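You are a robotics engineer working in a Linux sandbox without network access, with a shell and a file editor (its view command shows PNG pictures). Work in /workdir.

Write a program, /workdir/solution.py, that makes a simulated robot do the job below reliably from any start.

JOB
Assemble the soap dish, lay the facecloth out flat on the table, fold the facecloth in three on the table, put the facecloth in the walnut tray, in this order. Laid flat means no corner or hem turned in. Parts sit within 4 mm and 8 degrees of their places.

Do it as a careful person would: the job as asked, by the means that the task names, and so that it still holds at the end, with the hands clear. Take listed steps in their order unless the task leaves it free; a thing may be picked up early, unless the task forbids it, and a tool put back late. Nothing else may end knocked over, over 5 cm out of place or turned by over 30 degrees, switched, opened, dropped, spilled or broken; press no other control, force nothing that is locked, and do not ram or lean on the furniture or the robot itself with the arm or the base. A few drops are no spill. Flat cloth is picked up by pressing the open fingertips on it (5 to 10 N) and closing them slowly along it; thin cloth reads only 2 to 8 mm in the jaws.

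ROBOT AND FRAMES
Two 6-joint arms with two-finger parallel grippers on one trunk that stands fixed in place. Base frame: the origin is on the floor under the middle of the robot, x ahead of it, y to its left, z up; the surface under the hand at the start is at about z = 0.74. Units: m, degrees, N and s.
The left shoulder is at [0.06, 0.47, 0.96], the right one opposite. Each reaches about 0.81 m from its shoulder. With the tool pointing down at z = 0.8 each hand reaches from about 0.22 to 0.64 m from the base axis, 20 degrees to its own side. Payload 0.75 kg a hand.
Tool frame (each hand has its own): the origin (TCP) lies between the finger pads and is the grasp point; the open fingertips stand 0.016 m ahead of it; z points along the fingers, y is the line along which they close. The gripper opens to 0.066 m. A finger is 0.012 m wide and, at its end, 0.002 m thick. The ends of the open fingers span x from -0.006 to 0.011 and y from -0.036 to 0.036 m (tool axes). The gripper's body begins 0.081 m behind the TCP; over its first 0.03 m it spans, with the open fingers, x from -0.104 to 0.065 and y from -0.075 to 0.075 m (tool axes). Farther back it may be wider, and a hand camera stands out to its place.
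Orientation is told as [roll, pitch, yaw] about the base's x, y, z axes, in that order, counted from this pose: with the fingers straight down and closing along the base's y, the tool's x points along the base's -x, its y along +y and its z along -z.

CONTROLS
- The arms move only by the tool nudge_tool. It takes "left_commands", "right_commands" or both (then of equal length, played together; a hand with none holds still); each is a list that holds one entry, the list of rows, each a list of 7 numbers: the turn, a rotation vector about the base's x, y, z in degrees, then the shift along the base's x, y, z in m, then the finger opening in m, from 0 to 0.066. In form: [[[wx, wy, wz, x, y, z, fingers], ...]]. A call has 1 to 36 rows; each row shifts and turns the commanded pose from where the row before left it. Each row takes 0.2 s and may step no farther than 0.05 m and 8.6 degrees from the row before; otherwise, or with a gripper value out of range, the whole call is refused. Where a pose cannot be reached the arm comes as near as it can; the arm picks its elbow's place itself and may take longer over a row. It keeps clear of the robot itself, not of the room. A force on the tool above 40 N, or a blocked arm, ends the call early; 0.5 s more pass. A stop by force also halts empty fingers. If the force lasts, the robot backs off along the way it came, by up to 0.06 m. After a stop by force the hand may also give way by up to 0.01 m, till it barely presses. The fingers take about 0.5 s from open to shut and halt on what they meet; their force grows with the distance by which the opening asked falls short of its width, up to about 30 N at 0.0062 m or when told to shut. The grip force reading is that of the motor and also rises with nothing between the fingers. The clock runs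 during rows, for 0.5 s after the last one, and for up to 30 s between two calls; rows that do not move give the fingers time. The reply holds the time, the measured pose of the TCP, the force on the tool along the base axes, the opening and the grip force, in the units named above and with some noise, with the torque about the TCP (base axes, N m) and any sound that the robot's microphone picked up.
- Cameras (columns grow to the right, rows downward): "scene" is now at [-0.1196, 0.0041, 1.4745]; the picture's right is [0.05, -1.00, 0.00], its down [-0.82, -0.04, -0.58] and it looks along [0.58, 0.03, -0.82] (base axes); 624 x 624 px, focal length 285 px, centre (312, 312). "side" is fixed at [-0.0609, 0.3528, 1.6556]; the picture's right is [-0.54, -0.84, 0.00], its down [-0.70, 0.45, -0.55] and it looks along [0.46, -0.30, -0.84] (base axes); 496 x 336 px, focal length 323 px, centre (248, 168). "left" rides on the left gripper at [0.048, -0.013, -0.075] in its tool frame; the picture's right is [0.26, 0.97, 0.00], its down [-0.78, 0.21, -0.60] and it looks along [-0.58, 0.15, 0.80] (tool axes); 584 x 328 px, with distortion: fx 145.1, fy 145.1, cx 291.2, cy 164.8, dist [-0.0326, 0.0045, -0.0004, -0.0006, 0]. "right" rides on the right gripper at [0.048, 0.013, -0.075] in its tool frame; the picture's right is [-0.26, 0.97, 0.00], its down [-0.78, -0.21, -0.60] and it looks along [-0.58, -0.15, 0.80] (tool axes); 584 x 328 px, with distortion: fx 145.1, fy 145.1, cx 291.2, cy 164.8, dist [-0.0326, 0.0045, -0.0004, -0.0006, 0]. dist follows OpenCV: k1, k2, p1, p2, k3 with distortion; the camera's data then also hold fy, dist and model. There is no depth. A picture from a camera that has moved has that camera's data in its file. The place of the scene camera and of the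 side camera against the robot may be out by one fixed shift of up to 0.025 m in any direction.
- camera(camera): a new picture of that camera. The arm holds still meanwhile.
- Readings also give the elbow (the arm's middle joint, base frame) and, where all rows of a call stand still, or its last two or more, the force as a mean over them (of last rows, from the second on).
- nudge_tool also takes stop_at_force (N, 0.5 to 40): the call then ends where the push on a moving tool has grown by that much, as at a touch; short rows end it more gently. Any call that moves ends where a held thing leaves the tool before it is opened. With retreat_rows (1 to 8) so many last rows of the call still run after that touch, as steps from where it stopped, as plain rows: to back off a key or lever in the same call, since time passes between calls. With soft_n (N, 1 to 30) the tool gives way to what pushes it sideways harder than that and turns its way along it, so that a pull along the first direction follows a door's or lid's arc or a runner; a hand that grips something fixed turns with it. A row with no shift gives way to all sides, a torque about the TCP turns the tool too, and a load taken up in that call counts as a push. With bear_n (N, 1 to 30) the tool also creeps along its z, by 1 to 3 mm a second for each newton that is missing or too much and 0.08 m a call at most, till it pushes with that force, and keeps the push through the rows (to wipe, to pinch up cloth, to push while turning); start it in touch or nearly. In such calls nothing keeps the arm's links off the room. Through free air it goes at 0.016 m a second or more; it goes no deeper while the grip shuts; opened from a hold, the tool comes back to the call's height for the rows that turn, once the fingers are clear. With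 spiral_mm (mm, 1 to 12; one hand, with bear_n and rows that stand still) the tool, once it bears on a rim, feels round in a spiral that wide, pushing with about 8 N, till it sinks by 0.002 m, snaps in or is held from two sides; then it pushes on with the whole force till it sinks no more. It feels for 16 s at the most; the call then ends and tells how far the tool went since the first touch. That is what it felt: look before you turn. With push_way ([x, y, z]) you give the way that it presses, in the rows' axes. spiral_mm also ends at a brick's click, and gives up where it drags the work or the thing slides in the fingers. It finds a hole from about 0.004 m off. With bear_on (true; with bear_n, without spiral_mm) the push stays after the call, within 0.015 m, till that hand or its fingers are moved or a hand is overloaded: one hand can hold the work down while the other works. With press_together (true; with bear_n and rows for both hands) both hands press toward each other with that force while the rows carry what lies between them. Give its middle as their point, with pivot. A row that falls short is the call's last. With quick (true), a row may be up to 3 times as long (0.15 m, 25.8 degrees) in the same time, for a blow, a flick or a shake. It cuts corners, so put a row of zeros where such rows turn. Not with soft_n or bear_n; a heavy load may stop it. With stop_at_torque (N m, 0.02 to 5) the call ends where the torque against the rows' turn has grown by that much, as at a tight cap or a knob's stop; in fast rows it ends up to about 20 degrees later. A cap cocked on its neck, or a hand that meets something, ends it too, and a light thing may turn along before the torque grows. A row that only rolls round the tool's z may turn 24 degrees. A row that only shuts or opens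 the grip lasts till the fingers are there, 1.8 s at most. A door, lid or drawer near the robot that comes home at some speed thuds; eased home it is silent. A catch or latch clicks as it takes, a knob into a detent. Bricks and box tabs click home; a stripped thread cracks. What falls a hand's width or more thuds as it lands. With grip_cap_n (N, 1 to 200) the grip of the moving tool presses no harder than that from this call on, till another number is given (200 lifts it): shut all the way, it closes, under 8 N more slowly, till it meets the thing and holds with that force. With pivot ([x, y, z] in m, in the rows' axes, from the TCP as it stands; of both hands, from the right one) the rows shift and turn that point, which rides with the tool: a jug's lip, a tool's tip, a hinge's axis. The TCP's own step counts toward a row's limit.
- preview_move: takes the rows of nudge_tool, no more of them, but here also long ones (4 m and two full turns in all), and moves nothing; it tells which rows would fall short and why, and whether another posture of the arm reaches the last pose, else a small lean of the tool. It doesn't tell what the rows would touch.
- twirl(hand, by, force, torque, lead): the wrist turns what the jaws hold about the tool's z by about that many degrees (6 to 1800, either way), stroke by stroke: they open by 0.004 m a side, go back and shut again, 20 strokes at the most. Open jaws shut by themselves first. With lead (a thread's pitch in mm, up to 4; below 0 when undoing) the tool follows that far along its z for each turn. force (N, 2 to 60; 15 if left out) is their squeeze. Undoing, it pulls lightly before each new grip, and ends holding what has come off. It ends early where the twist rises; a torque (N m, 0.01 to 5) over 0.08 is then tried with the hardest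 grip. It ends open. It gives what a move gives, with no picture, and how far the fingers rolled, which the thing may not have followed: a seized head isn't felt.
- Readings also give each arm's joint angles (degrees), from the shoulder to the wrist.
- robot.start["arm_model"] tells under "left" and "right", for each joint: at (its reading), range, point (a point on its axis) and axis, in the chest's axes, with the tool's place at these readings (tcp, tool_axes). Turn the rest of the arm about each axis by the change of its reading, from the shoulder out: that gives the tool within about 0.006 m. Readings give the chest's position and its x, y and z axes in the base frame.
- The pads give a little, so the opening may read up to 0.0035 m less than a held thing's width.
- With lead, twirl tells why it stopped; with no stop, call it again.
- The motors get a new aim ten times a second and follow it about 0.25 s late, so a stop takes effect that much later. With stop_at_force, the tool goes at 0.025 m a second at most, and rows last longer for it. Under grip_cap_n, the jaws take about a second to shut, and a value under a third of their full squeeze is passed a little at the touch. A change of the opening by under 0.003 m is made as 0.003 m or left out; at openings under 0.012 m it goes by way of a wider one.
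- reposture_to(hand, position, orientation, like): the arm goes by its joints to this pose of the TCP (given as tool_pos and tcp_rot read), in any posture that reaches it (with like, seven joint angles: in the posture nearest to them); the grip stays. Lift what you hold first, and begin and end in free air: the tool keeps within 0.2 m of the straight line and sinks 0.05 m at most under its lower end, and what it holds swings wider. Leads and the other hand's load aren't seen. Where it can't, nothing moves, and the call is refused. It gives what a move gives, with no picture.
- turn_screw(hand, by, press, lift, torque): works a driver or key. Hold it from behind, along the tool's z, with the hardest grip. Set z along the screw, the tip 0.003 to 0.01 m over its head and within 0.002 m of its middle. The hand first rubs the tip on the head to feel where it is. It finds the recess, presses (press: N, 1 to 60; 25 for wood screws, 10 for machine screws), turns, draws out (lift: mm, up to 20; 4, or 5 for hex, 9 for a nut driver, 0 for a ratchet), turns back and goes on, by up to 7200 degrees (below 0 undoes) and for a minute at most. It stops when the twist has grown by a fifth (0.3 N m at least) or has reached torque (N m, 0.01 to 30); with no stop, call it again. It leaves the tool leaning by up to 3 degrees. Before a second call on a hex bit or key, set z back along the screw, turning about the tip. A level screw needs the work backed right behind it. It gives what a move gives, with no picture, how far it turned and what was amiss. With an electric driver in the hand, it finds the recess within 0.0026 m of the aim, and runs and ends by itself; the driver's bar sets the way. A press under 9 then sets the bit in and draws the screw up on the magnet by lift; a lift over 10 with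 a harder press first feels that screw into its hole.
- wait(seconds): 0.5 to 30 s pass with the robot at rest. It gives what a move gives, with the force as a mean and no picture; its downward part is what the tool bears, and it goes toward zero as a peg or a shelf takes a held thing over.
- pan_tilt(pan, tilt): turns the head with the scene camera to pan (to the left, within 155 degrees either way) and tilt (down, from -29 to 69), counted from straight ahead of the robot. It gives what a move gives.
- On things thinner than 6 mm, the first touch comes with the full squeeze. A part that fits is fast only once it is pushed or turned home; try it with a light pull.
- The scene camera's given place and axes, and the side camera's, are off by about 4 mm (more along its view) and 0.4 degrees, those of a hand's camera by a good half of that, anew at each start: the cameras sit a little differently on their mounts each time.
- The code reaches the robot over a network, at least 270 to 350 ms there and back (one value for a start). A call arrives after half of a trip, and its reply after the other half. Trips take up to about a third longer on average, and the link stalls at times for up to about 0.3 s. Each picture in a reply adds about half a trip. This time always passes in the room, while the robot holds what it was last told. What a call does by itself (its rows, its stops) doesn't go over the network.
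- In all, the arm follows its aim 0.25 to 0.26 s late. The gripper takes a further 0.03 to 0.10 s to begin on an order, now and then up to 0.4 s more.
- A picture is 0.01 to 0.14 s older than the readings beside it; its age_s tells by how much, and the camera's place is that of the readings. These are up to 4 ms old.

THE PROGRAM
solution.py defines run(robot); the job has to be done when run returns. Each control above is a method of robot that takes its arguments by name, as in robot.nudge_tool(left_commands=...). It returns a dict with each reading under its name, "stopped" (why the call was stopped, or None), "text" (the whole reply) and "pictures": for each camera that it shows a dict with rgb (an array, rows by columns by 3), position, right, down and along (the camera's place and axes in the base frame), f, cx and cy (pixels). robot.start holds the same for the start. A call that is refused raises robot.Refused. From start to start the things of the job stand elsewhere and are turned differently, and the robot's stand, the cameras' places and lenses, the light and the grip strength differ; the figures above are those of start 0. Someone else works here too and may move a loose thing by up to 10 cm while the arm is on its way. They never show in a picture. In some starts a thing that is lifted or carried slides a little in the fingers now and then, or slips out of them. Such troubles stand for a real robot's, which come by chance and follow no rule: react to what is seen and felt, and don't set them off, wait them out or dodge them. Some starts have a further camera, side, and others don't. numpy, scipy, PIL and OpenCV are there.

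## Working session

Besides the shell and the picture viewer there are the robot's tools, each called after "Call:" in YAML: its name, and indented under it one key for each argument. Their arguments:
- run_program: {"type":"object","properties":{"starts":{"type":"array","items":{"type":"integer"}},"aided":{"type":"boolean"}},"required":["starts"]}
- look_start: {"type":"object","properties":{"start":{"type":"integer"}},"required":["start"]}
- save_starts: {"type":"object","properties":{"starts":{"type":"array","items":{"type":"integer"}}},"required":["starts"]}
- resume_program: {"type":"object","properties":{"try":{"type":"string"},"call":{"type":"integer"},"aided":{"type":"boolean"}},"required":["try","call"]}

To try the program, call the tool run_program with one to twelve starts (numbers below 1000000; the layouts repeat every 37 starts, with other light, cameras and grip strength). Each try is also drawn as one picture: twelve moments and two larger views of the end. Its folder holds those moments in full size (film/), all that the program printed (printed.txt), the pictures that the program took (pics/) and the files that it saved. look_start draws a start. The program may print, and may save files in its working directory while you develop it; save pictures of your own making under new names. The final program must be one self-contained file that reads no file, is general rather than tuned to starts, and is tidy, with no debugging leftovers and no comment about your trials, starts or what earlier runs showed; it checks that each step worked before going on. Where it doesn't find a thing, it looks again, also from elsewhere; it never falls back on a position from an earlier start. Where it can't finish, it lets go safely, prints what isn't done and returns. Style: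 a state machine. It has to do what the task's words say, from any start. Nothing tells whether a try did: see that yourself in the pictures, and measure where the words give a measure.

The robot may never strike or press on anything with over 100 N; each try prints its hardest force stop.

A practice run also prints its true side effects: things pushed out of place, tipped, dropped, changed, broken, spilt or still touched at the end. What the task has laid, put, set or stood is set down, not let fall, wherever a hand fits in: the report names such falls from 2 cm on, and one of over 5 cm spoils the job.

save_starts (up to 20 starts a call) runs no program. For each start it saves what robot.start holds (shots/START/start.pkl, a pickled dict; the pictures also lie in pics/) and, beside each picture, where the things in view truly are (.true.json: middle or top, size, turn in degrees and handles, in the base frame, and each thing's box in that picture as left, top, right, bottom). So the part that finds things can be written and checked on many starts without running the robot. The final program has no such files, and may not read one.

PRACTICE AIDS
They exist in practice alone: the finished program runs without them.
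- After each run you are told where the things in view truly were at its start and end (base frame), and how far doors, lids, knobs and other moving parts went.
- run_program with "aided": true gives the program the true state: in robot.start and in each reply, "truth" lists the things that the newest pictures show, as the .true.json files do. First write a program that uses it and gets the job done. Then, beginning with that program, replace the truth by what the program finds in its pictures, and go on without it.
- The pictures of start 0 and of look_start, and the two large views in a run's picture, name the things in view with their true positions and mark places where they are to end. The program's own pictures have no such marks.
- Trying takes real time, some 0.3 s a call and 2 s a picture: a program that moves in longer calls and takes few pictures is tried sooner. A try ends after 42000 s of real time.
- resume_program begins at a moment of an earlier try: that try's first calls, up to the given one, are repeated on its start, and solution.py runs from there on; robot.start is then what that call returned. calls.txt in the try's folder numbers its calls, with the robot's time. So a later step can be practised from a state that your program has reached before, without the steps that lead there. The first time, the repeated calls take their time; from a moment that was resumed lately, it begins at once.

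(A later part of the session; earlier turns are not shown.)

Call:
run_program:
  starts: [1,2,3,4,5,6,8,11,18,27,34,36]
  aided: true

```text
start 1: the program ran to its end; ended at 302 s after 211 calls; force stops 0; side effects: none; picture: runs/080_start1/film.png
truly, at the start (base frame, m): china soap dish middle [0.271, 0.165, 0.755], turned 0.0 degrees; bamboo soap rack middle [0.271, 0.265, 0.756], turned 0.0 degrees; pink rose soap middle [0.27, 0.353, 0.758], turned 0.0 degrees; facecloth middle [0.524, 0.217, 0.757], its own corners [[0.64, 0.216, 0.746], [0.529, 0.264, 0.743], [0.527, 0.277, 0.759], [0.442, 0.08, 0.743]], 35% lying open; table top [0.588, -0.178, 0.74], turned 90.0 degrees; walnut tray top [0.386, -0.408, 0.746], turned 92.0 degrees; grey soap tray middle [0.271, 0.253, 0.746], turned -90.0 degrees
truly, at the end (base frame, m): china soap dish middle [0.271, 0.165, 0.755], turned 0.0 degrees; bamboo soap rack middle [0.273, 0.264, 0.756], turned 37.0 degrees; pink rose soap middle [0.269, 0.356, 0.758], turned 2.0 degrees; facecloth middle [0.524, 0.217, 0.757], its own corners [[0.64, 0.216, 0.746], [0.529, 0.264, 0.743], [0.525, 0.278, 0.761], [0.442, 0.08, 0.743]], 36% lying open; table top [0.588, -0.178, 0.74], turned 90.0 degrees; walnut tray top [0.386, -0.408, 0.746], turned 92.0 degrees; grey soap tray middle [0.271, 0.253, 0.746], turned -90.0 degrees; walnut tray middle [0.386, -0.408, 0.753], turned -88.0 degrees
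   after dish [0.271, 0.165, 0.755] y0.0 t0 | rack [0.273, 0.264, 0.756] y37.0 t180 | soap [0.269, 0.356, 0.758] y2.0 t0 |
   mess ('rack', 0, 0.015, 8, 0.002) dish [0.271, 0.165, 0.755] y0.0 t0 | rack [0.273, 0.264, 0.756] y37.0 t180 | soap [0.269, 0.356, 0.758] y2.0 t0 |
spoilt at call 43
   after dish [0.271, 0.165, 0.755] y0.0 t0 | rack [0.273, 0.264, 0.756] y37.0 t180 | soap [0.269, 0.356, 0.758] y2.0 t0 |
assemble p8 c73  TURN
   after dish [0.271, 0.165, 0.755] y0.0 t0 | rack [0.273, 0.264, 0.756] y37.0 t180 | soap [0.269, 0.356, 0.758] y2.0 t0 |
assemble p13 c96  TURN
   after dish [0.271, 0.165, 0.755] y0.0 t0 | rack [0.273, 0.264, 0.756] y37.0 t180 | soap [0.269, 0.356, 0.758] y2.0 t0 |
assemble p17 c119  TURN
   after dish [0.271, 0.165, 0.755] y0.0 t0 | rack [0.273, 0.264, 0.756] y37.0 t180 | soap [0.269, 0.356, 0.758] y2.0 t0 |
assemble p21 c142  TURN
   after dish [0.271, 0.165, 0.755] y0.0 t0 | rack [0.273, 0.264, 0.756] y37.0 t180 | soap [0.269, 0.356, 0.758] y2.0 t0 |
assemble p25 c165  TURN
   after dish [0.271, 0.165, 0.755] y0.0 t0 | rack [0.273, 0.264, 0.756] y37.0 t180 | soap [0.269, 0.356, 0.758] y2.0 t0 |
assemble p29 c188  TURN
   after dish [0.271, 0.165, 0.755] y0.0 t0 | rack [0.273, 0.264, 0.756] y37.0 t180 | soap [0.269, 0.356, 0.758] y2.0 t0 |
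assemble p33 c211  TURN
   assemble dish [0.271, 0.165, 0.755] y0.0 t0 | rack [0.273, 0.264, 0.756] y37.0 t180 | soap [0.269, 0.356, 0.758] y2.0 t0 |

start 2: the program ran to its end; ended at 289 s after 211 calls; force stops 0; side effects: none; picture: runs/080_start2/film.png
truly, at the start (base frame, m): china soap dish middle [0.286, 0.238, 0.755], turned 2.0 degrees; bamboo soap rack middle [0.3, 0.353, 0.756], turned -173.0 degrees; pink rose soap middle [0.28, 0.426, 0.758], turned 2.0 degrees; facecloth middle [0.541, 0.34, 0.758], its own corners [[0.65, 0.362, 0.763], [0.539, 0.389, 0.743], [0.528, 0.413, 0.768], [0.479, 0.19, 0.743]], 36% lying open; table top [0.588, -0.129, 0.74], turned 90.0 degrees; walnut tray top [0.387, -0.327, 0.746], turned 83.0 degrees; grey soap tray middle [0.283, 0.326, 0.746], turned -88.0 degrees; walnut tray middle [0.387, -0.327, 0.753], turned -97.0 degrees
truly, at the end (base frame, m): china soap dish middle [0.286, 0.238, 0.755], turned 2.0 degrees; bamboo soap rack middle [0.286, 0.342, 0.756], turned -143.0 degrees; pink rose soap middle [0.278, 0.429, 0.758], turned 2.0 degrees; facecloth middle [0.541, 0.34, 0.758], its own corners [[0.65, 0.362, 0.763], [0.539, 0.389, 0.743], [0.528, 0.413, 0.768], [0.479, 0.19, 0.743]], 36% lying open; table top [0.588, -0.129, 0.74], turned 90.0 degrees; walnut tray top [0.387, -0.327, 0.746], turned 83.0 degrees; grey soap tray middle [0.283, 0.326, 0.746], turned -88.0 degrees
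   after dish [0.286, 0.238, 0.755] y2.0 t0 | rack [0.286, 0.342, 0.756] y-143.0 t180 | soap [0.278, 0.429, 0.758] y2.0 t0 |
   mess ('dish', 0, 0, 0, 0.008) dish [0.286, 0.238, 0.755] y2.0 t0 | rack [0.286, 0.342, 0.756] y-143.0 t180 | soap [0.278, 0.429, 0.758] y2.0 t0 |
spoilt at call 43
   after dish [0.286, 0.238, 0.755] y2.0 t0 | rack [0.286, 0.342, 0.756] y-143.0 t180 | soap [0.278, 0.429, 0.758] y2.0 t0 |
assemble p8 c73  TURN
   after dish [0.286, 0.238, 0.755] y2.0 t0 | rack [0.286, 0.342, 0.756] y-143.0 t180 | soap [0.278, 0.429, 0.758] y2.0 t0 |
assemble p13 c96  TURN
   after dish [0.286, 0.238, 0.755] y2.0 t0 | rack [0.286, 0.342, 0.756] y-143.0 t180 | soap [0.278, 0.429, 0.758] y2.0 t0 |
assemble p17 c119  TURN
   after dish [0.286, 0.238, 0.755] y2.0 t0 | rack [0.286, 0.342, 0.756] y-143.0 t180 | soap [0.278, 0.429, 0.758] y2.0 t0 |
assemble p21 c142  TURN
   after dish [0.286, 0.238, 0.755] y2.0 t0 | rack [0.286, 0.342, 0.756] y-143.0 t180 | soap [0.278, 0.429, 0.758] y2.0 t0 |
assemble p25 c165  TURN
   after dish [0.286, 0.238, 0.755] y2.0 t0 | rack [0.286, 0.342, 0.756] y-143.0 t180 | soap [0.278, 0.429, 0.758] y2.0 t0 |
assemble p29 c188  TURN
   after dish [0.286, 0.238, 0.755] y2.0 t0 | rack [0.286, 0.342, 0.756] y-143.0 t180 | soap [0.278, 0.429, 0.758] y2.0 t0 |
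assemble p33 c211  TURN
   assemble dish [0.286, 0.238, 0.755] y2.0 t0 | rack [0.286, 0.342, 0.756] y-143.0 t180 | soap [0.278, 0.429, 0.758] y2.0 t0 |

start 3: the program ran to its end; ended at 439 s after 301 calls; force stops 0; side effects: none; picture: runs/080_start3/film.png
truly, at the start (base frame, m): china soap dish middle [0.289, 0.099, 0.755], turned 3.0 degrees; bamboo soap rack middle [0.283, 0.199, 0.756], turned 3.0 degrees; pink rose soap middle [0.278, 0.287, 0.758], turned 3.0 degrees; facecloth middle [0.533, 0.24, 0.757], its own corners [[0.652, 0.215, 0.747], [0.547, 0.288, 0.743], [0.497, 0.37, 0.764], [0.451, 0.122, 0.743]], 38% lying open; table top [0.588, -0.229, 0.74], turned 90.0 degrees; walnut tray top [0.397, -0.441, 0.746], turned 69.0 degrees; grey soap tray middle [0.284, 0.187, 0.746], turned -87.0 degrees
truly, at the end (base frame, m): china soap dish middle [0.294, 0.1, 0.755], turned 2.0 degrees; bamboo soap rack middle [0.29, 0.201, 0.756], turned 2.0 degrees; pink rose soap middle [0.283, 0.293, 0.758], turned 6.0 degrees; facecloth middle [0.533, 0.24, 0.757], its own corners [[0.652, 0.215, 0.747], [0.547, 0.288, 0.743], [0.497, 0.37, 0.764], [0.451, 0.122, 0.743]], 38% lying open; table top [0.588, -0.229, 0.74], turned 90.0 degrees; walnut tray top [0.397, -0.441, 0.746], turned 69.0 degrees; grey soap tray middle [0.291, 0.188, 0.746], turned -88.0 degrees; walnut tray middle [0.397, -0.441, 0.753], turned -111.0 degrees
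   after dish [0.289, 0.099, 0.755] y3.0 t0 | rack [0.287, 0.201, 0.756] y37.0 t180 | soap [0.275, 0.29, 0.758] y5.0 t0 |
   mess ('dish', 0, 0.008, 3, 0.02) dish [0.294, 0.1, 0.755] y2.0 t0 | rack [0.301, 0.227, 0.76] y23.0 t176 | soap [0.283, 0.293, 0.758] y6.0 t0 |
spoilt at call 44
   after dish [0.294, 0.1, 0.755] y2.0 t0 | rack [0.301, 0.227, 0.76] y23.0 t176 | soap [0.283, 0.293, 0.758] y6.0 t0 |
assemble p8 c103  MOVED grey tray TURN
   after dish [0.294, 0.1, 0.755] y2.0 t0 | rack [0.301, 0.227, 0.76] y23.0 t176 | soap [0.283, 0.293, 0.758] y6.0 t0 |
assemble p18 c144  TURN
   after dish [0.294, 0.1, 0.755] y2.0 t0 | rack [0.301, 0.227, 0.76] y23.0 t176 | soap [0.283, 0.293, 0.758] y6.0 t0 |
assemble p25 c174  TURN
   after dish [0.294, 0.1, 0.755] y2.0 t0 | rack [0.301, 0.227, 0.76] y23.0 t176 | soap [0.283, 0.293, 0.758] y6.0 t0 |
assemble p30 c194  TURN
   after dish [0.294, 0.1, 0.755] y2.0 t0 | rack [0.301, 0.227, 0.76] y23.0 t176 | soap [0.283, 0.293, 0.758] y6.0 t0 |
assemble p34 c217  TURN
assemble p38 c268  put rack
   after dish [0.294, 0.1, 0.755] y2.0 t0 | rack [0.29, 0.201, 0.756] y2.0 t180 | soap [0.283, 0.293, 0.758] y6.0 t0 |
assemble p46 c301  TURN
   assemble dish [0.294, 0.1, 0.755] y2.0 t0 | rack [0.29, 0.201, 0.756] y2.0 t180 | soap [0.283, 0.293, 0.758] y6.0 t0 |

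start 4: the program ran to its end; ended at 291 s after 212 calls; force stops 0; side effects: none; picture: runs/080_start4/film.png
truly, at the start (base frame, m): china soap dish middle [0.298, 0.232, 0.755], turned -4.0 degrees; bamboo soap rack middle [0.305, 0.331, 0.756], turned -4.0 degrees; pink rose soap middle [0.311, 0.419, 0.758], turned -4.0 degrees; facecloth middle [0.539, 0.309, 0.757], its own corners [[0.655, 0.307, 0.746], [0.544, 0.357, 0.743], [0.537, 0.38, 0.762], [0.458, 0.172, 0.744]], 36% lying open; table top [0.588, -0.129, 0.74], turned 90.0 degrees; walnut tray top [0.412, -0.357, 0.746], turned 89.0 degrees; grey soap tray middle [0.304, 0.319, 0.746], turned -94.0 degrees; walnut tray middle [0.412, -0.357, 0.753], turned -91.0 degrees
truly, at the end (base frame, m): china soap dish middle [0.298, 0.231, 0.755], turned -4.0 degrees; bamboo soap rack middle [0.31, 0.334, 0.756], turned 40.0 degrees; pink rose soap middle [0.309, 0.422, 0.758], turned -3.0 degrees; facecloth middle [0.537, 0.31, 0.756], its own corners [[0.655, 0.307, 0.746], [0.544, 0.357, 0.743], [0.465, 0.435, 0.743], [0.456, 0.172, 0.744]], 41% lying open; table top [0.588, -0.129, 0.74], turned 90.0 degrees; walnut tray top [0.412, -0.357, 0.746], turned 89.0 degrees; grey soap tray middle [0.304, 0.319, 0.746], turned -94.0 degrees
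   after dish [0.298, 0.231, 0.755] y-4.0 t0 | rack [0.309, 0.333, 0.756] y38.0 t180 | soap [0.309, 0.422, 0.758] y-3.0 t0 |
   mess ('dish', 0, -0.13, 20, 0.0) dish [0.298, 0.231, 0.755] y-4.0 t0 | rack [0.309, 0.333, 0.756] y38.0 t180 | soap [0.309, 0.422, 0.758] y-3.0 t0 |
spoilt at call 43
   after dish [0.298, 0.231, 0.755] y-4.0 t0 | rack [0.309, 0.333, 0.756] y38.0 t180 | soap [0.309, 0.422, 0.758] y-3.0 t0 |
assemble p8 c74  TURN
   after dish [0.298, 0.231, 0.755] y-4.0 t0 | rack [0.309, 0.333, 0.756] y38.0 t180 | soap [0.309, 0.422, 0.758] y-3.0 t0 |
assemble p13 c97  TURN
   after dish [0.298, 0.231, 0.755] y-4.0 t0 | rack [0.309, 0.333, 0.756] y38.0 t180 | soap [0.309, 0.422, 0.758] y-3.0 t0 |
assemble p17 c120  TURN
   after dish [0.298, 0.231, 0.755] y-4.0 t0 | rack [0.309, 0.333, 0.756] y38.0 t180 | soap [0.309, 0.422, 0.758] y-3.0 t0 |
assemble p21 c143  TURN
   after dish [0.298, 0.231, 0.755] y-4.0 t0 | rack [0.309, 0.333, 0.756] y38.0 t180 | soap [0.309, 0.422, 0.758] y-3.0 t0 |
assemble p25 c166  TURN
   after dish [0.298, 0.231, 0.755] y-4.0 t0 | rack [0.309, 0.333, 0.756] y38.0 t180 | soap [0.309, 0.422, 0.758] y-3.0 t0 |
assemble p29 c189  TURN
   after dish [0.298, 0.231, 0.755] y-4.0 t0 | rack [0.31, 0.334, 0.756] y40.0 t180 | soap [0.309, 0.422, 0.758] y-3.0 t0 |
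assemble p33 c212  TURN
   assemble dish [0.298, 0.231, 0.755] y-4.0 t0 | rack [0.31, 0.334, 0.756] y40.0 t180 | soap [0.309, 0.422, 0.758] y-3.0 t0 |

start 5: the program ran to its end; ended at 292 s after 211 calls; force stops 0; side effects: none; picture: runs/080_start5/film.png
truly, at the start (base frame, m): china soap dish middle [0.304, 0.111, 0.755], turned 2.0 degrees; bamboo soap rack middle [0.3, 0.211, 0.756], turned 2.0 degrees; pink rose soap middle [0.297, 0.299, 0.758], turned 2.0 degrees; facecloth middle [0.521, 0.145, 0.757], its own corners [[0.62, 0.116, 0.771], [0.537, 0.179, 0.742], [0.547, 0.207, 0.762], [0.458, 0.026, 0.743]], 34% lying open; table top [0.588, -0.229, 0.74], turned 90.0 degrees; walnut tray top [0.384, -0.415, 0.746], turned 85.0 degrees; grey soap tray middle [0.3, 0.199, 0.746], turned -88.0 degrees; walnut tray middle [0.384, -0.415, 0.753], turned -95.0 degrees
truly, at the end (base frame, m): china soap dish middle [0.304, 0.111, 0.755], turned 2.0 degrees; bamboo soap rack middle [0.303, 0.213, 0.756], turned 36.0 degrees; pink rose soap middle [0.295, 0.302, 0.758], turned 3.0 degrees; facecloth middle [0.521, 0.145, 0.757], its own corners [[0.62, 0.116, 0.771], [0.537, 0.179, 0.742], [0.547, 0.207, 0.762], [0.458, 0.026, 0.743]], 34% lying open; table top [0.588, -0.229, 0.74], turned 90.0 degrees; walnut tray top [0.384, -0.415, 0.746], turned 85.0 degrees; grey soap tray middle [0.3, 0.199, 0.746], turned -88.0 degrees; walnut tray middle [0.384, -0.415, 0.753], turned -95.0 degrees
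   after dish [0.304, 0.111, 0.755] y2.0 t0 | rack [0.303, 0.213, 0.756] y36.0 t180 | soap [0.295, 0.302, 0.758] y3.0 t0 |
   mess ('soap', 0, -0.056, 0, 0.002) dish [0.304, 0.111, 0.755] y2.0 t0 | rack [0.303, 0.213, 0.756] y36.0 t180 | soap [0.295, 0.302, 0.758] y3.0 t0 |
spoilt at call 43
   after dish [0.304, 0.111, 0.755] y2.0 t0 | rack [0.303, 0.213, 0.756] y36.0 t180 | soap [0.295, 0.302, 0.758] y3.0 t0 |
assemble p8 c73  TURN
   after dish [0.304, 0.111, 0.755] y2.0 t0 | rack [0.303, 0.213, 0.756] y36.0 t180 | soap [0.295, 0.302, 0.758] y3.0 t0 |
assemble p13 c96  TURN
   after dish [0.304, 0.111, 0.755] y2.0 t0 | rack [0.303, 0.213, 0.756] y36.0 t180 | soap [0.295, 0.302, 0.758] y3.0 t0 |
assemble p17 c119  TURN
   after dish [0.304, 0.111, 0.755] y2.0 t0 | rack [0.303, 0.213, 0.756] y36.0 t180 | soap [0.295, 0.302, 0.758] y3.0 t0 |
assemble p21 c142  TURN
   after dish [0.304, 0.111, 0.755] y2.0 t0 | rack [0.303, 0.213, 0.756] y36.0 t180 | soap [0.295, 0.302, 0.758] y3.0 t0 |
assemble p25 c165  TURN
   after dish [0.304, 0.111, 0.755] y2.0 t0 | rack [0.303, 0.213, 0.756] y36.0 t180 | soap [0.295, 0.302, 0.758] y3.0 t0 |
assemble p29 c188  TURN
   after dish [0.304, 0.111, 0.755] y2.0 t0 | rack [0.303, 0.213, 0.756] y36.0 t180 | soap [0.295, 0.302, 0.758] y3.0 t0 |
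assemble p33 c211  TURN
   assemble dish [0.304, 0.111, 0.755] y2.0 t0 | rack [0.303, 0.213, 0.756] y36.0 t180 | soap [0.295, 0.302, 0.758] y3.0 t0 |

start 6: the program ran to its end; ended at 284 s after 221 calls; force stops 0; side effects: none; picture: runs/080_start6/film.png
truly, at the start (base frame, m): china soap dish middle [0.294, 0.104, 0.755], turned -7.0 degrees; bamboo soap rack middle [0.307, 0.203, 0.756], turned -7.0 degrees; pink rose soap middle [0.296, 0.29, 0.758], turned 129.0 degrees; facecloth middle [0.548, 0.168, 0.758], its own corners [[0.664, 0.18, 0.746], [0.544, 0.222, 0.743], [0.546, 0.239, 0.763], [0.504, 0.015, 0.743]], 34% lying open; table top [0.588, -0.229, 0.74], turned 90.0 degrees; walnut tray top [0.411, -0.438, 0.746], turned 76.0 degrees; grey soap tray middle [0.305, 0.192, 0.746], turned -97.0 degrees; walnut tray middle [0.411, -0.438, 0.753], turned -104.0 degrees
truly, at the end (base frame, m): china soap dish middle [0.294, 0.101, 0.755], turned -7.0 degrees; bamboo soap rack middle [0.31, 0.197, 0.756], turned 38.0 degrees; pink rose soap middle [0.296, 0.29, 0.758], turned 129.0 degrees; facecloth middle [0.547, 0.168, 0.758], its own corners [[0.664, 0.18, 0.746], [0.544, 0.222, 0.743], [0.543, 0.238, 0.762], [0.504, 0.015, 0.743]], 34% lying open; table top [0.588, -0.229, 0.74], turned 90.0 degrees; walnut tray top [0.411, -0.438, 0.746], turned 76.0 degrees; grey soap tray middle [0.305, 0.191, 0.746], turned -97.0 degrees; walnut tray middle [0.411, -0.438, 0.753], turned -104.0 degrees
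   after dish [0.294, 0.101, 0.755] y-7.0 t0 | rack [0.31, 0.197, 0.756] y38.0 t180 | soap [0.296, 0.29, 0.758] y129.0 t0 |
   mess ('dish', 0.0, 0.075, -8, 0.02) dish [0.294, 0.101, 0.755] y-7.0 t0 | rack [0.31, 0.197, 0.756] y38.0 t180 | soap [0.296, 0.29, 0.758] y129.0 t0 |
spoilt at call 43
   after dish [0.294, 0.101, 0.755] y-7.0 t0 | rack [0.31, 0.197, 0.756] y38.0 t180 | soap [0.296, 0.29, 0.758] y129.0 t0 |
assemble p8 c73  TURN
   after dish [0.294, 0.101, 0.755] y-7.0 t0 | rack [0.31, 0.197, 0.756] y38.0 t180 | soap [0.296, 0.29, 0.758] y129.0 t0 |
assemble p13 c96  TURN
   after dish [0.294, 0.101, 0.755] y-7.0 t0 | rack [0.31, 0.197, 0.756] y38.0 t180 | soap [0.296, 0.29, 0.758] y129.0 t0 |
assemble p17 c119  TURN
   after dish [0.294, 0.101, 0.755] y-7.0 t0 | rack [0.31, 0.197, 0.756] y38.0 t180 | soap [0.296, 0.29, 0.758] y129.0 t0 |
assemble p21 c142  TURN
   after dish [0.294, 0.101, 0.755] y-7.0 t0 | rack [0.31, 0.197, 0.756] y38.0 t180 | soap [0.296, 0.29, 0.758] y129.0 t0 |
assemble p25 c175  TURN
   after dish [0.294, 0.101, 0.755] y-7.0 t0 | rack [0.31, 0.197, 0.756] y38.0 t180 | soap [0.296, 0.29, 0.758] y129.0 t0 |
assemble p31 c198  TURN
   after dish [0.294, 0.101, 0.755] y-7.0 t0 | rack [0.31, 0.197, 0.756] y38.0 t180 | soap [0.296, 0.29, 0.758] y129.0 t0 |
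assemble p35 c221  TURN
   assemble dish [0.294, 0.101, 0.755] y-7.0 t0 | rack [0.31, 0.197, 0.756] y38.0 t180 | soap [0.296, 0.29, 0.758] y129.0 t0 |

start 8: the program ran to its end; ended at 316 s after 225 calls; force stops 0; side effects: none; picture: runs/080_start8/film.png
truly, at the start (base frame, m): china soap dish middle [0.255, 0.154, 0.755], turned -5.0 degrees; bamboo soap rack middle [0.263, 0.254, 0.756], turned -5.0 degrees; pink rose soap middle [0.27, 0.342, 0.758], turned -5.0 degrees; facecloth middle [0.506, 0.29, 0.757], its own corners [[0.621, 0.295, 0.744], [0.508, 0.332, 0.743], [0.512, 0.355, 0.762], [0.431, 0.147, 0.743]], 35% lying open; table top [0.538, -0.178, 0.74], turned 90.0 degrees; walnut tray top [0.395, -0.378, 0.746], turned 88.0 degrees; grey soap tray middle [0.262, 0.242, 0.746], turned -95.0 degrees; walnut tray middle [0.395, -0.378, 0.753], turned -92.0 degrees
truly, at the end (base frame, m): china soap dish middle [0.255, 0.154, 0.755], turned -5.0 degrees; bamboo soap rack middle [0.268, 0.254, 0.756], turned 38.0 degrees; pink rose soap middle [0.269, 0.346, 0.758], turned -4.0 degrees; facecloth middle [0.506, 0.29, 0.757], its own corners [[0.621, 0.295, 0.744], [0.508, 0.332, 0.743], [0.512, 0.355, 0.761], [0.431, 0.147, 0.743]], 35% lying open; table top [0.538, -0.178, 0.74], turned 90.0 degrees; walnut tray top [0.395, -0.378, 0.746], turned 88.0 degrees; grey soap tray middle [0.262, 0.242, 0.746], turned -95.0 degrees
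   after dish [0.255, 0.154, 0.755] y-5.0 t0 | rack [0.268, 0.254, 0.756] y38.0 t180 | soap [0.269, 0.346, 0.758] y-4.0 t0 |
   mess ('rack', 0, 0, 80, 0.002) dish [0.255, 0.154, 0.755] y-5.0 t0 | rack [0.268, 0.254, 0.756] y38.0 t180 | soap [0.269, 0.346, 0.758] y-4.0 t0 |
spoilt at call 43
   after dish [0.255, 0.154, 0.755] y-5.0 t0 | rack [0.268, 0.254, 0.756] y38.0 t180 | soap [0.269, 0.346, 0.758] y-4.0 t0 |
assemble p8 c73  TURN
   after dish [0.255, 0.154, 0.755] y-5.0 t0 | rack [0.268, 0.254, 0.756] y38.0 t180 | soap [0.269, 0.346, 0.758] y-4.0 t0 |
assemble p13 c96  TURN
   after dish [0.255, 0.154, 0.755] y-5.0 t0 | rack [0.268, 0.254, 0.756] y38.0 t180 | soap [0.269, 0.346, 0.758] y-4.0 t0 |
assemble p17 c119  TURN
   after dish [0.255, 0.154, 0.755] y-5.0 t0 | rack [0.268, 0.254, 0.756] y38.0 t180 | soap [0.269, 0.346, 0.758] y-4.0 t0 |
assemble p21 c142  TURN
   after dish [0.255, 0.154, 0.755] y-5.0 t0 | rack [0.268, 0.254, 0.756] y38.0 t180 | soap [0.269, 0.346, 0.758] y-4.0 t0 |
assemble p25 c165  TURN
   after dish [0.255, 0.154, 0.755] y-5.0 t0 | rack [0.268, 0.254, 0.756] y38.0 t180 | soap [0.269, 0.346, 0.758] y-4.0 t0 |
assemble p29 c188  TURN
   after dish [0.255, 0.154, 0.755] y-5.0 t0 | rack [0.268, 0.254, 0.756] y38.0 t180 | soap [0.269, 0.346, 0.758] y-4.0 t0 |
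assemble p33 c225  TURN
   assemble dish [0.255, 0.154, 0.755] y-5.0 t0 | rack [0.268, 0.254, 0.756] y38.0 t180 | soap [0.269, 0.346, 0.758] y-4.0 t0 |

start 11: the program ran to its end; ended at 352 s after 234 calls; force stops 0; side effects: none; picture: runs/080_start11/film.png
truly, at the start (base frame, m): china soap dish middle [0.293, 0.243, 0.755], turned 2.0 degrees; bamboo soap rack middle [0.333, 0.325, 0.754], turned -2.0 degrees; pink rose soap middle [0.285, 0.431, 0.758], turned 2.0 degrees; facecloth middle [0.588, 0.295, 0.757], its own corners [[0.707, 0.278, 0.743], [0.597, 0.341, 0.743], [0.595, 0.371, 0.762], [0.503, 0.163, 0.743]], 36% lying open; table top [0.588, -0.128, 0.74], turned 90.0 degrees; walnut tray top [0.435, -0.373, 0.746], turned 83.0 degrees; grey soap tray middle [0.289, 0.331, 0.746], turned -88.0 degrees; walnut tray middle [0.435, -0.373, 0.753], turned -97.0 degrees
truly, at the end (base frame, m): china soap dish middle [0.329, 0.304, 0.755], turned 2.0 degrees; bamboo soap rack middle [0.33, 0.431, 0.756], turned -143.0 degrees; pink rose soap middle [0.302, 0.51, 0.758], turned 2.0 degrees; facecloth middle [0.586, 0.296, 0.757], its own corners [[0.707, 0.278, 0.743], [0.597, 0.341, 0.743], [0.546, 0.423, 0.769], [0.503, 0.163, 0.743]], 38% lying open; table top [0.588, -0.128, 0.74], turned 90.0 degrees; walnut tray top [0.435, -0.373, 0.746], turned 83.0 degrees; grey soap tray middle [0.327, 0.393, 0.746], turned -88.0 degrees
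   after dish [0.293, 0.243, 0.755] y2.0 t0 | rack [0.296, 0.348, 0.756] y37.0 t180 | soap [0.282, 0.434, 0.758] y3.0 t0 |
   mess ('dish', 0.01, 0.03, 25, 0.02) dish [0.293, 0.243, 0.755] y2.0 t0 | rack [0.296, 0.348, 0.756] y37.0 t180 | soap [0.282, 0.434, 0.758] y3.0 t0 |
spoilt at call 44
   after dish [0.293, 0.243, 0.755] y2.0 t0 | rack [0.296, 0.348, 0.756] y37.0 t180 | soap [0.282, 0.434, 0.758] y3.0 t0 |
assemble p8 c74  TURN
   after dish [0.293, 0.243, 0.755] y2.0 t0 | rack [0.296, 0.348, 0.756] y37.0 t180 | soap [0.282, 0.434, 0.758] y3.0 t0 |
assemble p13 c111  TURN
   after dish [0.293, 0.243, 0.755] y2.0 t0 | rack [0.296, 0.348, 0.756] y37.0 t180 | soap [0.282, 0.434, 0.758] y3.0 t0 |
assemble p19 c134  TURN
   after dish [0.293, 0.243, 0.755] y2.0 t0 | rack [0.296, 0.348, 0.756] y37.0 t180 | soap [0.282, 0.434, 0.758] y3.0 t0 |
assemble p23 c157  TURN
   after dish [0.293, 0.243, 0.755] y2.0 t0 | rack [0.296, 0.348, 0.756] y37.0 t180 | soap [0.282, 0.434, 0.758] y3.0 t0 |
assemble p27 c180  TURN
   after dish [0.293, 0.243, 0.755] y2.0 t0 | rack [0.296, 0.358, 0.756] y35.0 t180 | soap [0.282, 0.434, 0.758] y3.0 t0 |
assemble p31 c203  TURN
   after dish [0.329, 0.304, 0.755] y2.0 t0 | rack [0.33, 0.431, 0.756] y-143.0 t0 | soap [0.302, 0.51, 0.758] y2.0 t0 |
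assemble p35 c234  MOVED grey tray TURN SWING40
   assemble dish [0.329, 0.304, 0.755] y2.0 t0 | rack [0.33, 0.431, 0.756] y-143.0 t0 | soap [0.302, 0.51, 0.758] y2.0 t0 |

start 18: the program ran to its end; ended at 325 s after 244 calls; force stops 0; side effects: none; picture: runs/080_start18/film.png
truly, at the start (base frame, m): china soap dish middle [0.264, 0.059, 0.755], turned 7.0 degrees; bamboo soap rack middle [0.252, 0.158, 0.756], turned 7.0 degrees; pink rose soap middle [0.241, 0.246, 0.758], turned 7.0 degrees; facecloth middle [0.494, 0.168, 0.757], its own corners [[0.607, 0.157, 0.744], [0.498, 0.213, 0.743], [0.438, 0.293, 0.772], [0.414, 0.03, 0.743]], 38% lying open; table top [0.538, -0.279, 0.74], turned 90.0 degrees; walnut tray top [0.396, -0.516, 0.746], turned 92.0 degrees; grey soap tray middle [0.253, 0.147, 0.746], turned -83.0 degrees
truly, at the end (base frame, m): china soap dish middle [0.264, 0.059, 0.755], turned 7.0 degrees; bamboo soap rack middle [0.256, 0.163, 0.756], turned 38.0 degrees; pink rose soap middle [0.239, 0.248, 0.758], turned 9.0 degrees; facecloth middle [0.494, 0.168, 0.757], its own corners [[0.607, 0.157, 0.744], [0.498, 0.213, 0.743], [0.438, 0.293, 0.772], [0.414, 0.03, 0.743]], 38% lying open; table top [0.538, -0.279, 0.74], turned 90.0 degrees; walnut tray top [0.396, -0.516, 0.746], turned 92.0 degrees; grey soap tray middle [0.253, 0.146, 0.746], turned -83.0 degrees; walnut tray middle [0.396, -0.516, 0.753], turned -88.0 degrees
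   after dish [0.264, 0.059, 0.755] y7.0 t0 | rack [0.256, 0.163, 0.756] y38.0 t180 | soap [0.239, 0.248, 0.758] y9.0 t0 |
   mess ('soap', 0, -0.035, 5, 0.026) dish [0.264, 0.059, 0.755] y7.0 t0 | rack [0.256, 0.163, 0.756] y38.0 t180 | soap [0.239, 0.248, 0.758] y9.0 t0 |
spoilt at call 68
   after dish [0.264, 0.059, 0.755] y7.0 t0 | rack [0.256, 0.163, 0.756] y38.0 t180 | soap [0.239, 0.248, 0.758] y9.0 t0 |
assemble p12 c95  TURN
   after dish [0.264, 0.059, 0.755] y7.0 t0 | rack [0.256, 0.163, 0.756] y38.0 t180 | soap [0.239, 0.248, 0.758] y9.0 t0 |
assemble p17 c118  TURN
   after dish [0.264, 0.059, 0.755] y7.0 t0 | rack [0.256, 0.163, 0.756] y38.0 t180 | soap [0.239, 0.248, 0.758] y9.0 t0 |
assemble p21 c138  TURN
   after dish [0.264, 0.059, 0.755] y7.0 t0 | rack [0.256, 0.163, 0.756] y38.0 t180 | soap [0.239, 0.248, 0.758] y9.0 t0 |
assemble p25 c161  TURN
   after dish [0.264, 0.059, 0.755] y7.0 t0 | rack [0.256, 0.163, 0.756] y38.0 t180 | soap [0.239, 0.248, 0.758] y9.0 t0 |
assemble p29 c184  TURN
   after dish [0.264, 0.059, 0.755] y7.0 t0 | rack [0.256, 0.163, 0.756] y38.0 t180 | soap [0.239, 0.248, 0.758] y9.0 t0 |
assemble p33 c207  TURN
   after dish [0.264, 0.059, 0.755] y7.0 t0 | rack [0.256, 0.163, 0.756] y38.0 t180 | soap [0.239, 0.248, 0.758] y9.0 t0 |
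assemble p37 c244  TURN
   assemble dish [0.264, 0.059, 0.755] y7.0 t0 | rack [0.256, 0.163, 0.756] y38.0 t180 | soap [0.239, 0.248, 0.758] y9.0 t0 |

start 27: the program ran to its end; ended at 190 s after 104 calls; force stops 0; side effects: none; picture: runs/080_start27/film.png
truly, at the start (base frame, m): china soap dish middle [0.257, 0.184, 0.755], turned 4.0 degrees; bamboo soap rack middle [0.25, 0.284, 0.756], turned 4.0 degrees; pink rose soap middle [0.243, 0.371, 0.758], turned 4.0 degrees; facecloth middle [0.517, 0.257, 0.76], its own corners [[0.614, 0.28, 0.756], [0.512, 0.312, 0.743], [0.532, 0.344, 0.766], [0.456, 0.144, 0.743]], 28% lying open; table top [0.538, -0.178, 0.74], turned 90.0 degrees; walnut tray top [0.4, -0.416, 0.746], turned 66.0 degrees; grey soap tray middle [0.251, 0.272, 0.746], turned -86.0 degrees; walnut tray middle [0.4, -0.416, 0.753], turned -114.0 degrees
truly, at the end (base frame, m): china soap dish middle [0.257, 0.182, 0.755], turned 5.0 degrees; bamboo soap rack middle [0.258, 0.181, 0.762], turned 4.0 degrees; pink rose soap middle [0.242, 0.373, 0.758], turned 6.0 degrees; facecloth middle [0.517, 0.257, 0.759], its own corners [[0.614, 0.28, 0.756], [0.512, 0.312, 0.743], [0.532, 0.344, 0.766], [0.456, 0.144, 0.743]], 29% lying open; table top [0.538, -0.178, 0.74], turned 90.0 degrees; walnut tray top [0.4, -0.416, 0.746], turned 66.0 degrees; grey soap tray middle [0.25, 0.271, 0.746], turned -86.0 degrees; walnut tray middle [0.4, -0.416, 0.753], turned -114.0 degrees
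   after dish [0.257, 0.184, 0.755] y4.0 t0 | rack [0.253, 0.284, 0.756] y38.0 t180 | soap [0.242, 0.373, 0.758] y5.0 t0 |
   mess ('rack', 0, 0, -25, 0.002) dish [0.257, 0.184, 0.755] y4.0 t0 | rack [0.25, 0.285, 0.756] y-21.0 t180 | soap [0.242, 0.373, 0.758] y5.0 t0 |
spoilt at call 44
   after dish [0.257, 0.184, 0.755] y4.0 t0 | rack [0.254, 0.285, 0.756] y38.0 t0 | soap [0.241, 0.373, 0.758] y6.0 t0 |
assemble p11 c66  TURN SWING40
assemble p16 c98  put rack
   rack is in dish [0.257, 0.182, 0.755] y5.0 t0 | rack [0.258, 0.181, 0.762] y4.0 t0 | soap [0.242, 0.373, 0.758] y6.0 t0 |

start 34: the program ran to its end; ended at 300 s after 211 calls; force stops 0; side effects: none; picture: runs/080_start34/film.png
truly, at the start (base frame, m): china soap dish middle [0.28, 0.247, 0.755], turned -5.0 degrees; bamboo soap rack middle [0.289, 0.346, 0.756], turned -5.0 degrees; pink rose soap middle [0.265, 0.428, 0.758], turned 177.0 degrees; facecloth middle [0.567, 0.328, 0.757], its own corners [[0.676, 0.285, 0.743], [0.582, 0.365, 0.742], [0.598, 0.399, 0.76], [0.506, 0.216, 0.743]], 35% lying open; table top [0.588, -0.129, 0.74], turned 90.0 degrees; walnut tray top [0.394, -0.366, 0.746], turned 98.0 degrees; grey soap tray middle [0.288, 0.334, 0.746], turned -95.0 degrees; walnut tray middle [0.394, -0.366, 0.753], turned -82.0 degrees
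truly, at the end (base frame, m): china soap dish middle [0.279, 0.247, 0.755], turned -5.0 degrees; bamboo soap rack middle [0.293, 0.351, 0.756], turned 37.0 degrees; pink rose soap middle [0.262, 0.43, 0.758], turned 176.0 degrees; facecloth middle [0.567, 0.328, 0.757], its own corners [[0.676, 0.285, 0.743], [0.582, 0.365, 0.742], [0.598, 0.399, 0.76], [0.506, 0.216, 0.743]], 35% lying open; table top [0.588, -0.129, 0.74], turned 90.0 degrees; walnut tray top [0.394, -0.366, 0.746], turned 98.0 degrees; grey soap tray middle [0.287, 0.335, 0.746], turned -95.0 degrees
   after dish [0.279, 0.247, 0.755] y-5.0 t0 | rack [0.293, 0.351, 0.756] y37.0 t180 | soap [0.262, 0.43, 0.758] y176.0 t0 |
   mess ('dish', 0.004, 0, 0, 0.02) dish [0.279, 0.247, 0.755] y-5.0 t0 | rack [0.293, 0.351, 0.756] y37.0 t180 | soap [0.262, 0.43, 0.758] y176.0 t0 |
spoilt at call 43
   after dish [0.279, 0.247, 0.755] y-5.0 t0 | rack [0.293, 0.351, 0.756] y37.0 t180 | soap [0.262, 0.43, 0.758] y176.0 t0 |
assemble p8 c73  TURN
   after dish [0.279, 0.247, 0.755] y-5.0 t0 | rack [0.293, 0.351, 0.756] y37.0 t180 | soap [0.262, 0.43, 0.758] y176.0 t0 |
assemble p13 c96  TURN
   after dish [0.279, 0.247, 0.755] y-5.0 t0 | rack [0.293, 0.351, 0.756] y37.0 t180 | soap [0.262, 0.43, 0.758] y176.0 t0 |
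assemble p17 c119  TURN
   after dish [0.279, 0.247, 0.755] y-5.0 t0 | rack [0.293, 0.351, 0.756] y37.0 t180 | soap [0.262, 0.43, 0.758] y176.0 t0 |
assemble p21 c142  TURN
   after dish [0.279, 0.247, 0.755] y-5.0 t0 | rack [0.293, 0.351, 0.756] y37.0 t180 | soap [0.262, 0.43, 0.758] y176.0 t0 |
assemble p25 c165  TURN
   after dish [0.279, 0.247, 0.755] y-5.0 t0 | rack [0.293, 0.351, 0.756] y37.0 t180 | soap [0.262, 0.43, 0.758] y176.0 t0 |
assemble p29 c188  TURN
   after dish [0.279, 0.247, 0.755] y-5.0 t0 | rack [0.293, 0.351, 0.756] y37.0 t180 | soap [0.262, 0.43, 0.758] y176.0 t0 |
assemble p33 c211  TURN
   assemble dish [0.279, 0.247, 0.755] y-5.0 t0 | rack [0.293, 0.351, 0.756] y37.0 t180 | soap [0.262, 0.43, 0.758] y176.0 t0 |

start 36: the program ran to its end; ended at 354 s after 224 calls; force stops 0; side effects: none; picture: runs/080_start36/film.png
truly, at the start (base frame, m): china soap dish middle [0.316, 0.133, 0.755], turned 2.0 degrees; bamboo soap rack middle [0.312, 0.233, 0.756], turned 2.0 degrees; pink rose soap middle [0.329, 0.307, 0.758], turned 173.0 degrees; facecloth middle [0.533, 0.188, 0.757], its own corners [[0.643, 0.183, 0.763], [0.55, 0.234, 0.743], [0.548, 0.276, 0.758], [0.451, 0.067, 0.743]], 35% lying open; table top [0.588, -0.228, 0.74], turned 90.0 degrees; walnut tray top [0.4, -0.416, 0.746], turned 99.0 degrees; grey soap tray middle [0.313, 0.221, 0.746], turned -88.0 degrees; walnut tray middle [0.4, -0.416, 0.753], turned -81.0 degrees
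truly, at the end (base frame, m): china soap dish middle [0.384, 0.151, 0.755], turned -12.0 degrees; bamboo soap rack middle [0.411, 0.257, 0.756], turned 37.0 degrees; pink rose soap middle [0.444, 0.34, 0.758], turned 166.0 degrees; facecloth middle [0.54, 0.188, 0.758], its own corners [[0.644, 0.183, 0.763], [0.55, 0.234, 0.743], [0.55, 0.302, 0.762], [0.463, 0.061, 0.75]], 31% lying open; table top [0.588, -0.228, 0.74], turned 90.0 degrees; walnut tray top [0.4, -0.416, 0.746], turned 99.0 degrees; grey soap tray middle [0.403, 0.238, 0.746], turned -102.0 degrees; walnut tray middle [0.4, -0.416, 0.753], turned -81.0 degrees
   after dish [0.316, 0.133, 0.755] y2.0 t0 | rack [0.323, 0.231, 0.756] y38.0 t180 | soap [0.327, 0.316, 0.758] y178.0 t0 |
   mess ('rack', 0.09, 0, 10, 0.01) dish [0.316, 0.133, 0.755] y2.0 t0 | rack [0.323, 0.231, 0.756] y38.0 t180 | soap [0.327, 0.316, 0.758] y178.0 t0 |
spoilt at call 44
   after dish [0.316, 0.133, 0.755] y2.0 t0 | rack [0.323, 0.231, 0.756] y38.0 t180 | soap [0.327, 0.316, 0.758] y178.0 t0 |
assemble p8 c74  TURN
   after dish [0.316, 0.133, 0.755] y2.0 t0 | rack [0.323, 0.231, 0.756] y38.0 t180 | soap [0.327, 0.316, 0.758] y178.0 t0 |
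assemble p13 c97  TURN
   after dish [0.316, 0.133, 0.755] y2.0 t0 | rack [0.323, 0.231, 0.756] y38.0 t180 | soap [0.327, 0.316, 0.758] y178.0 t0 |
assemble p17 c120  TURN
   after dish [0.316, 0.133, 0.755] y2.0 t0 | rack [0.323, 0.231, 0.756] y38.0 t180 | soap [0.327, 0.316, 0.758] y178.0 t0 |
assemble p21 c143  TURN
   after dish [0.316, 0.133, 0.755] y2.0 t0 | rack [0.323, 0.231, 0.756] y38.0 t180 | soap [0.327, 0.316, 0.758] y178.0 t0 |
assemble p25 c166  TURN
   after dish [0.384, 0.151, 0.755] y-12.0 t0 | rack [0.406, 0.258, 0.756] y-12.0 t180 | soap [0.445, 0.337, 0.758] y169.0 t0 |
assemble p29 c205  MOVED grey tray TURN
   after dish [0.384, 0.151, 0.755] y-12.0 t0 | rack [0.411, 0.257, 0.756] y37.0 t0 | soap [0.444, 0.34, 0.758] y166.0 t0 |
assemble p38 c224  TURN SWING40
   assemble dish [0.384, 0.151, 0.755] y-12.0 t0 | rack [0.411, 0.257, 0.756] y37.0 t0 | soap [0.444, 0.34, 0.758] y166.0 t0 |
```

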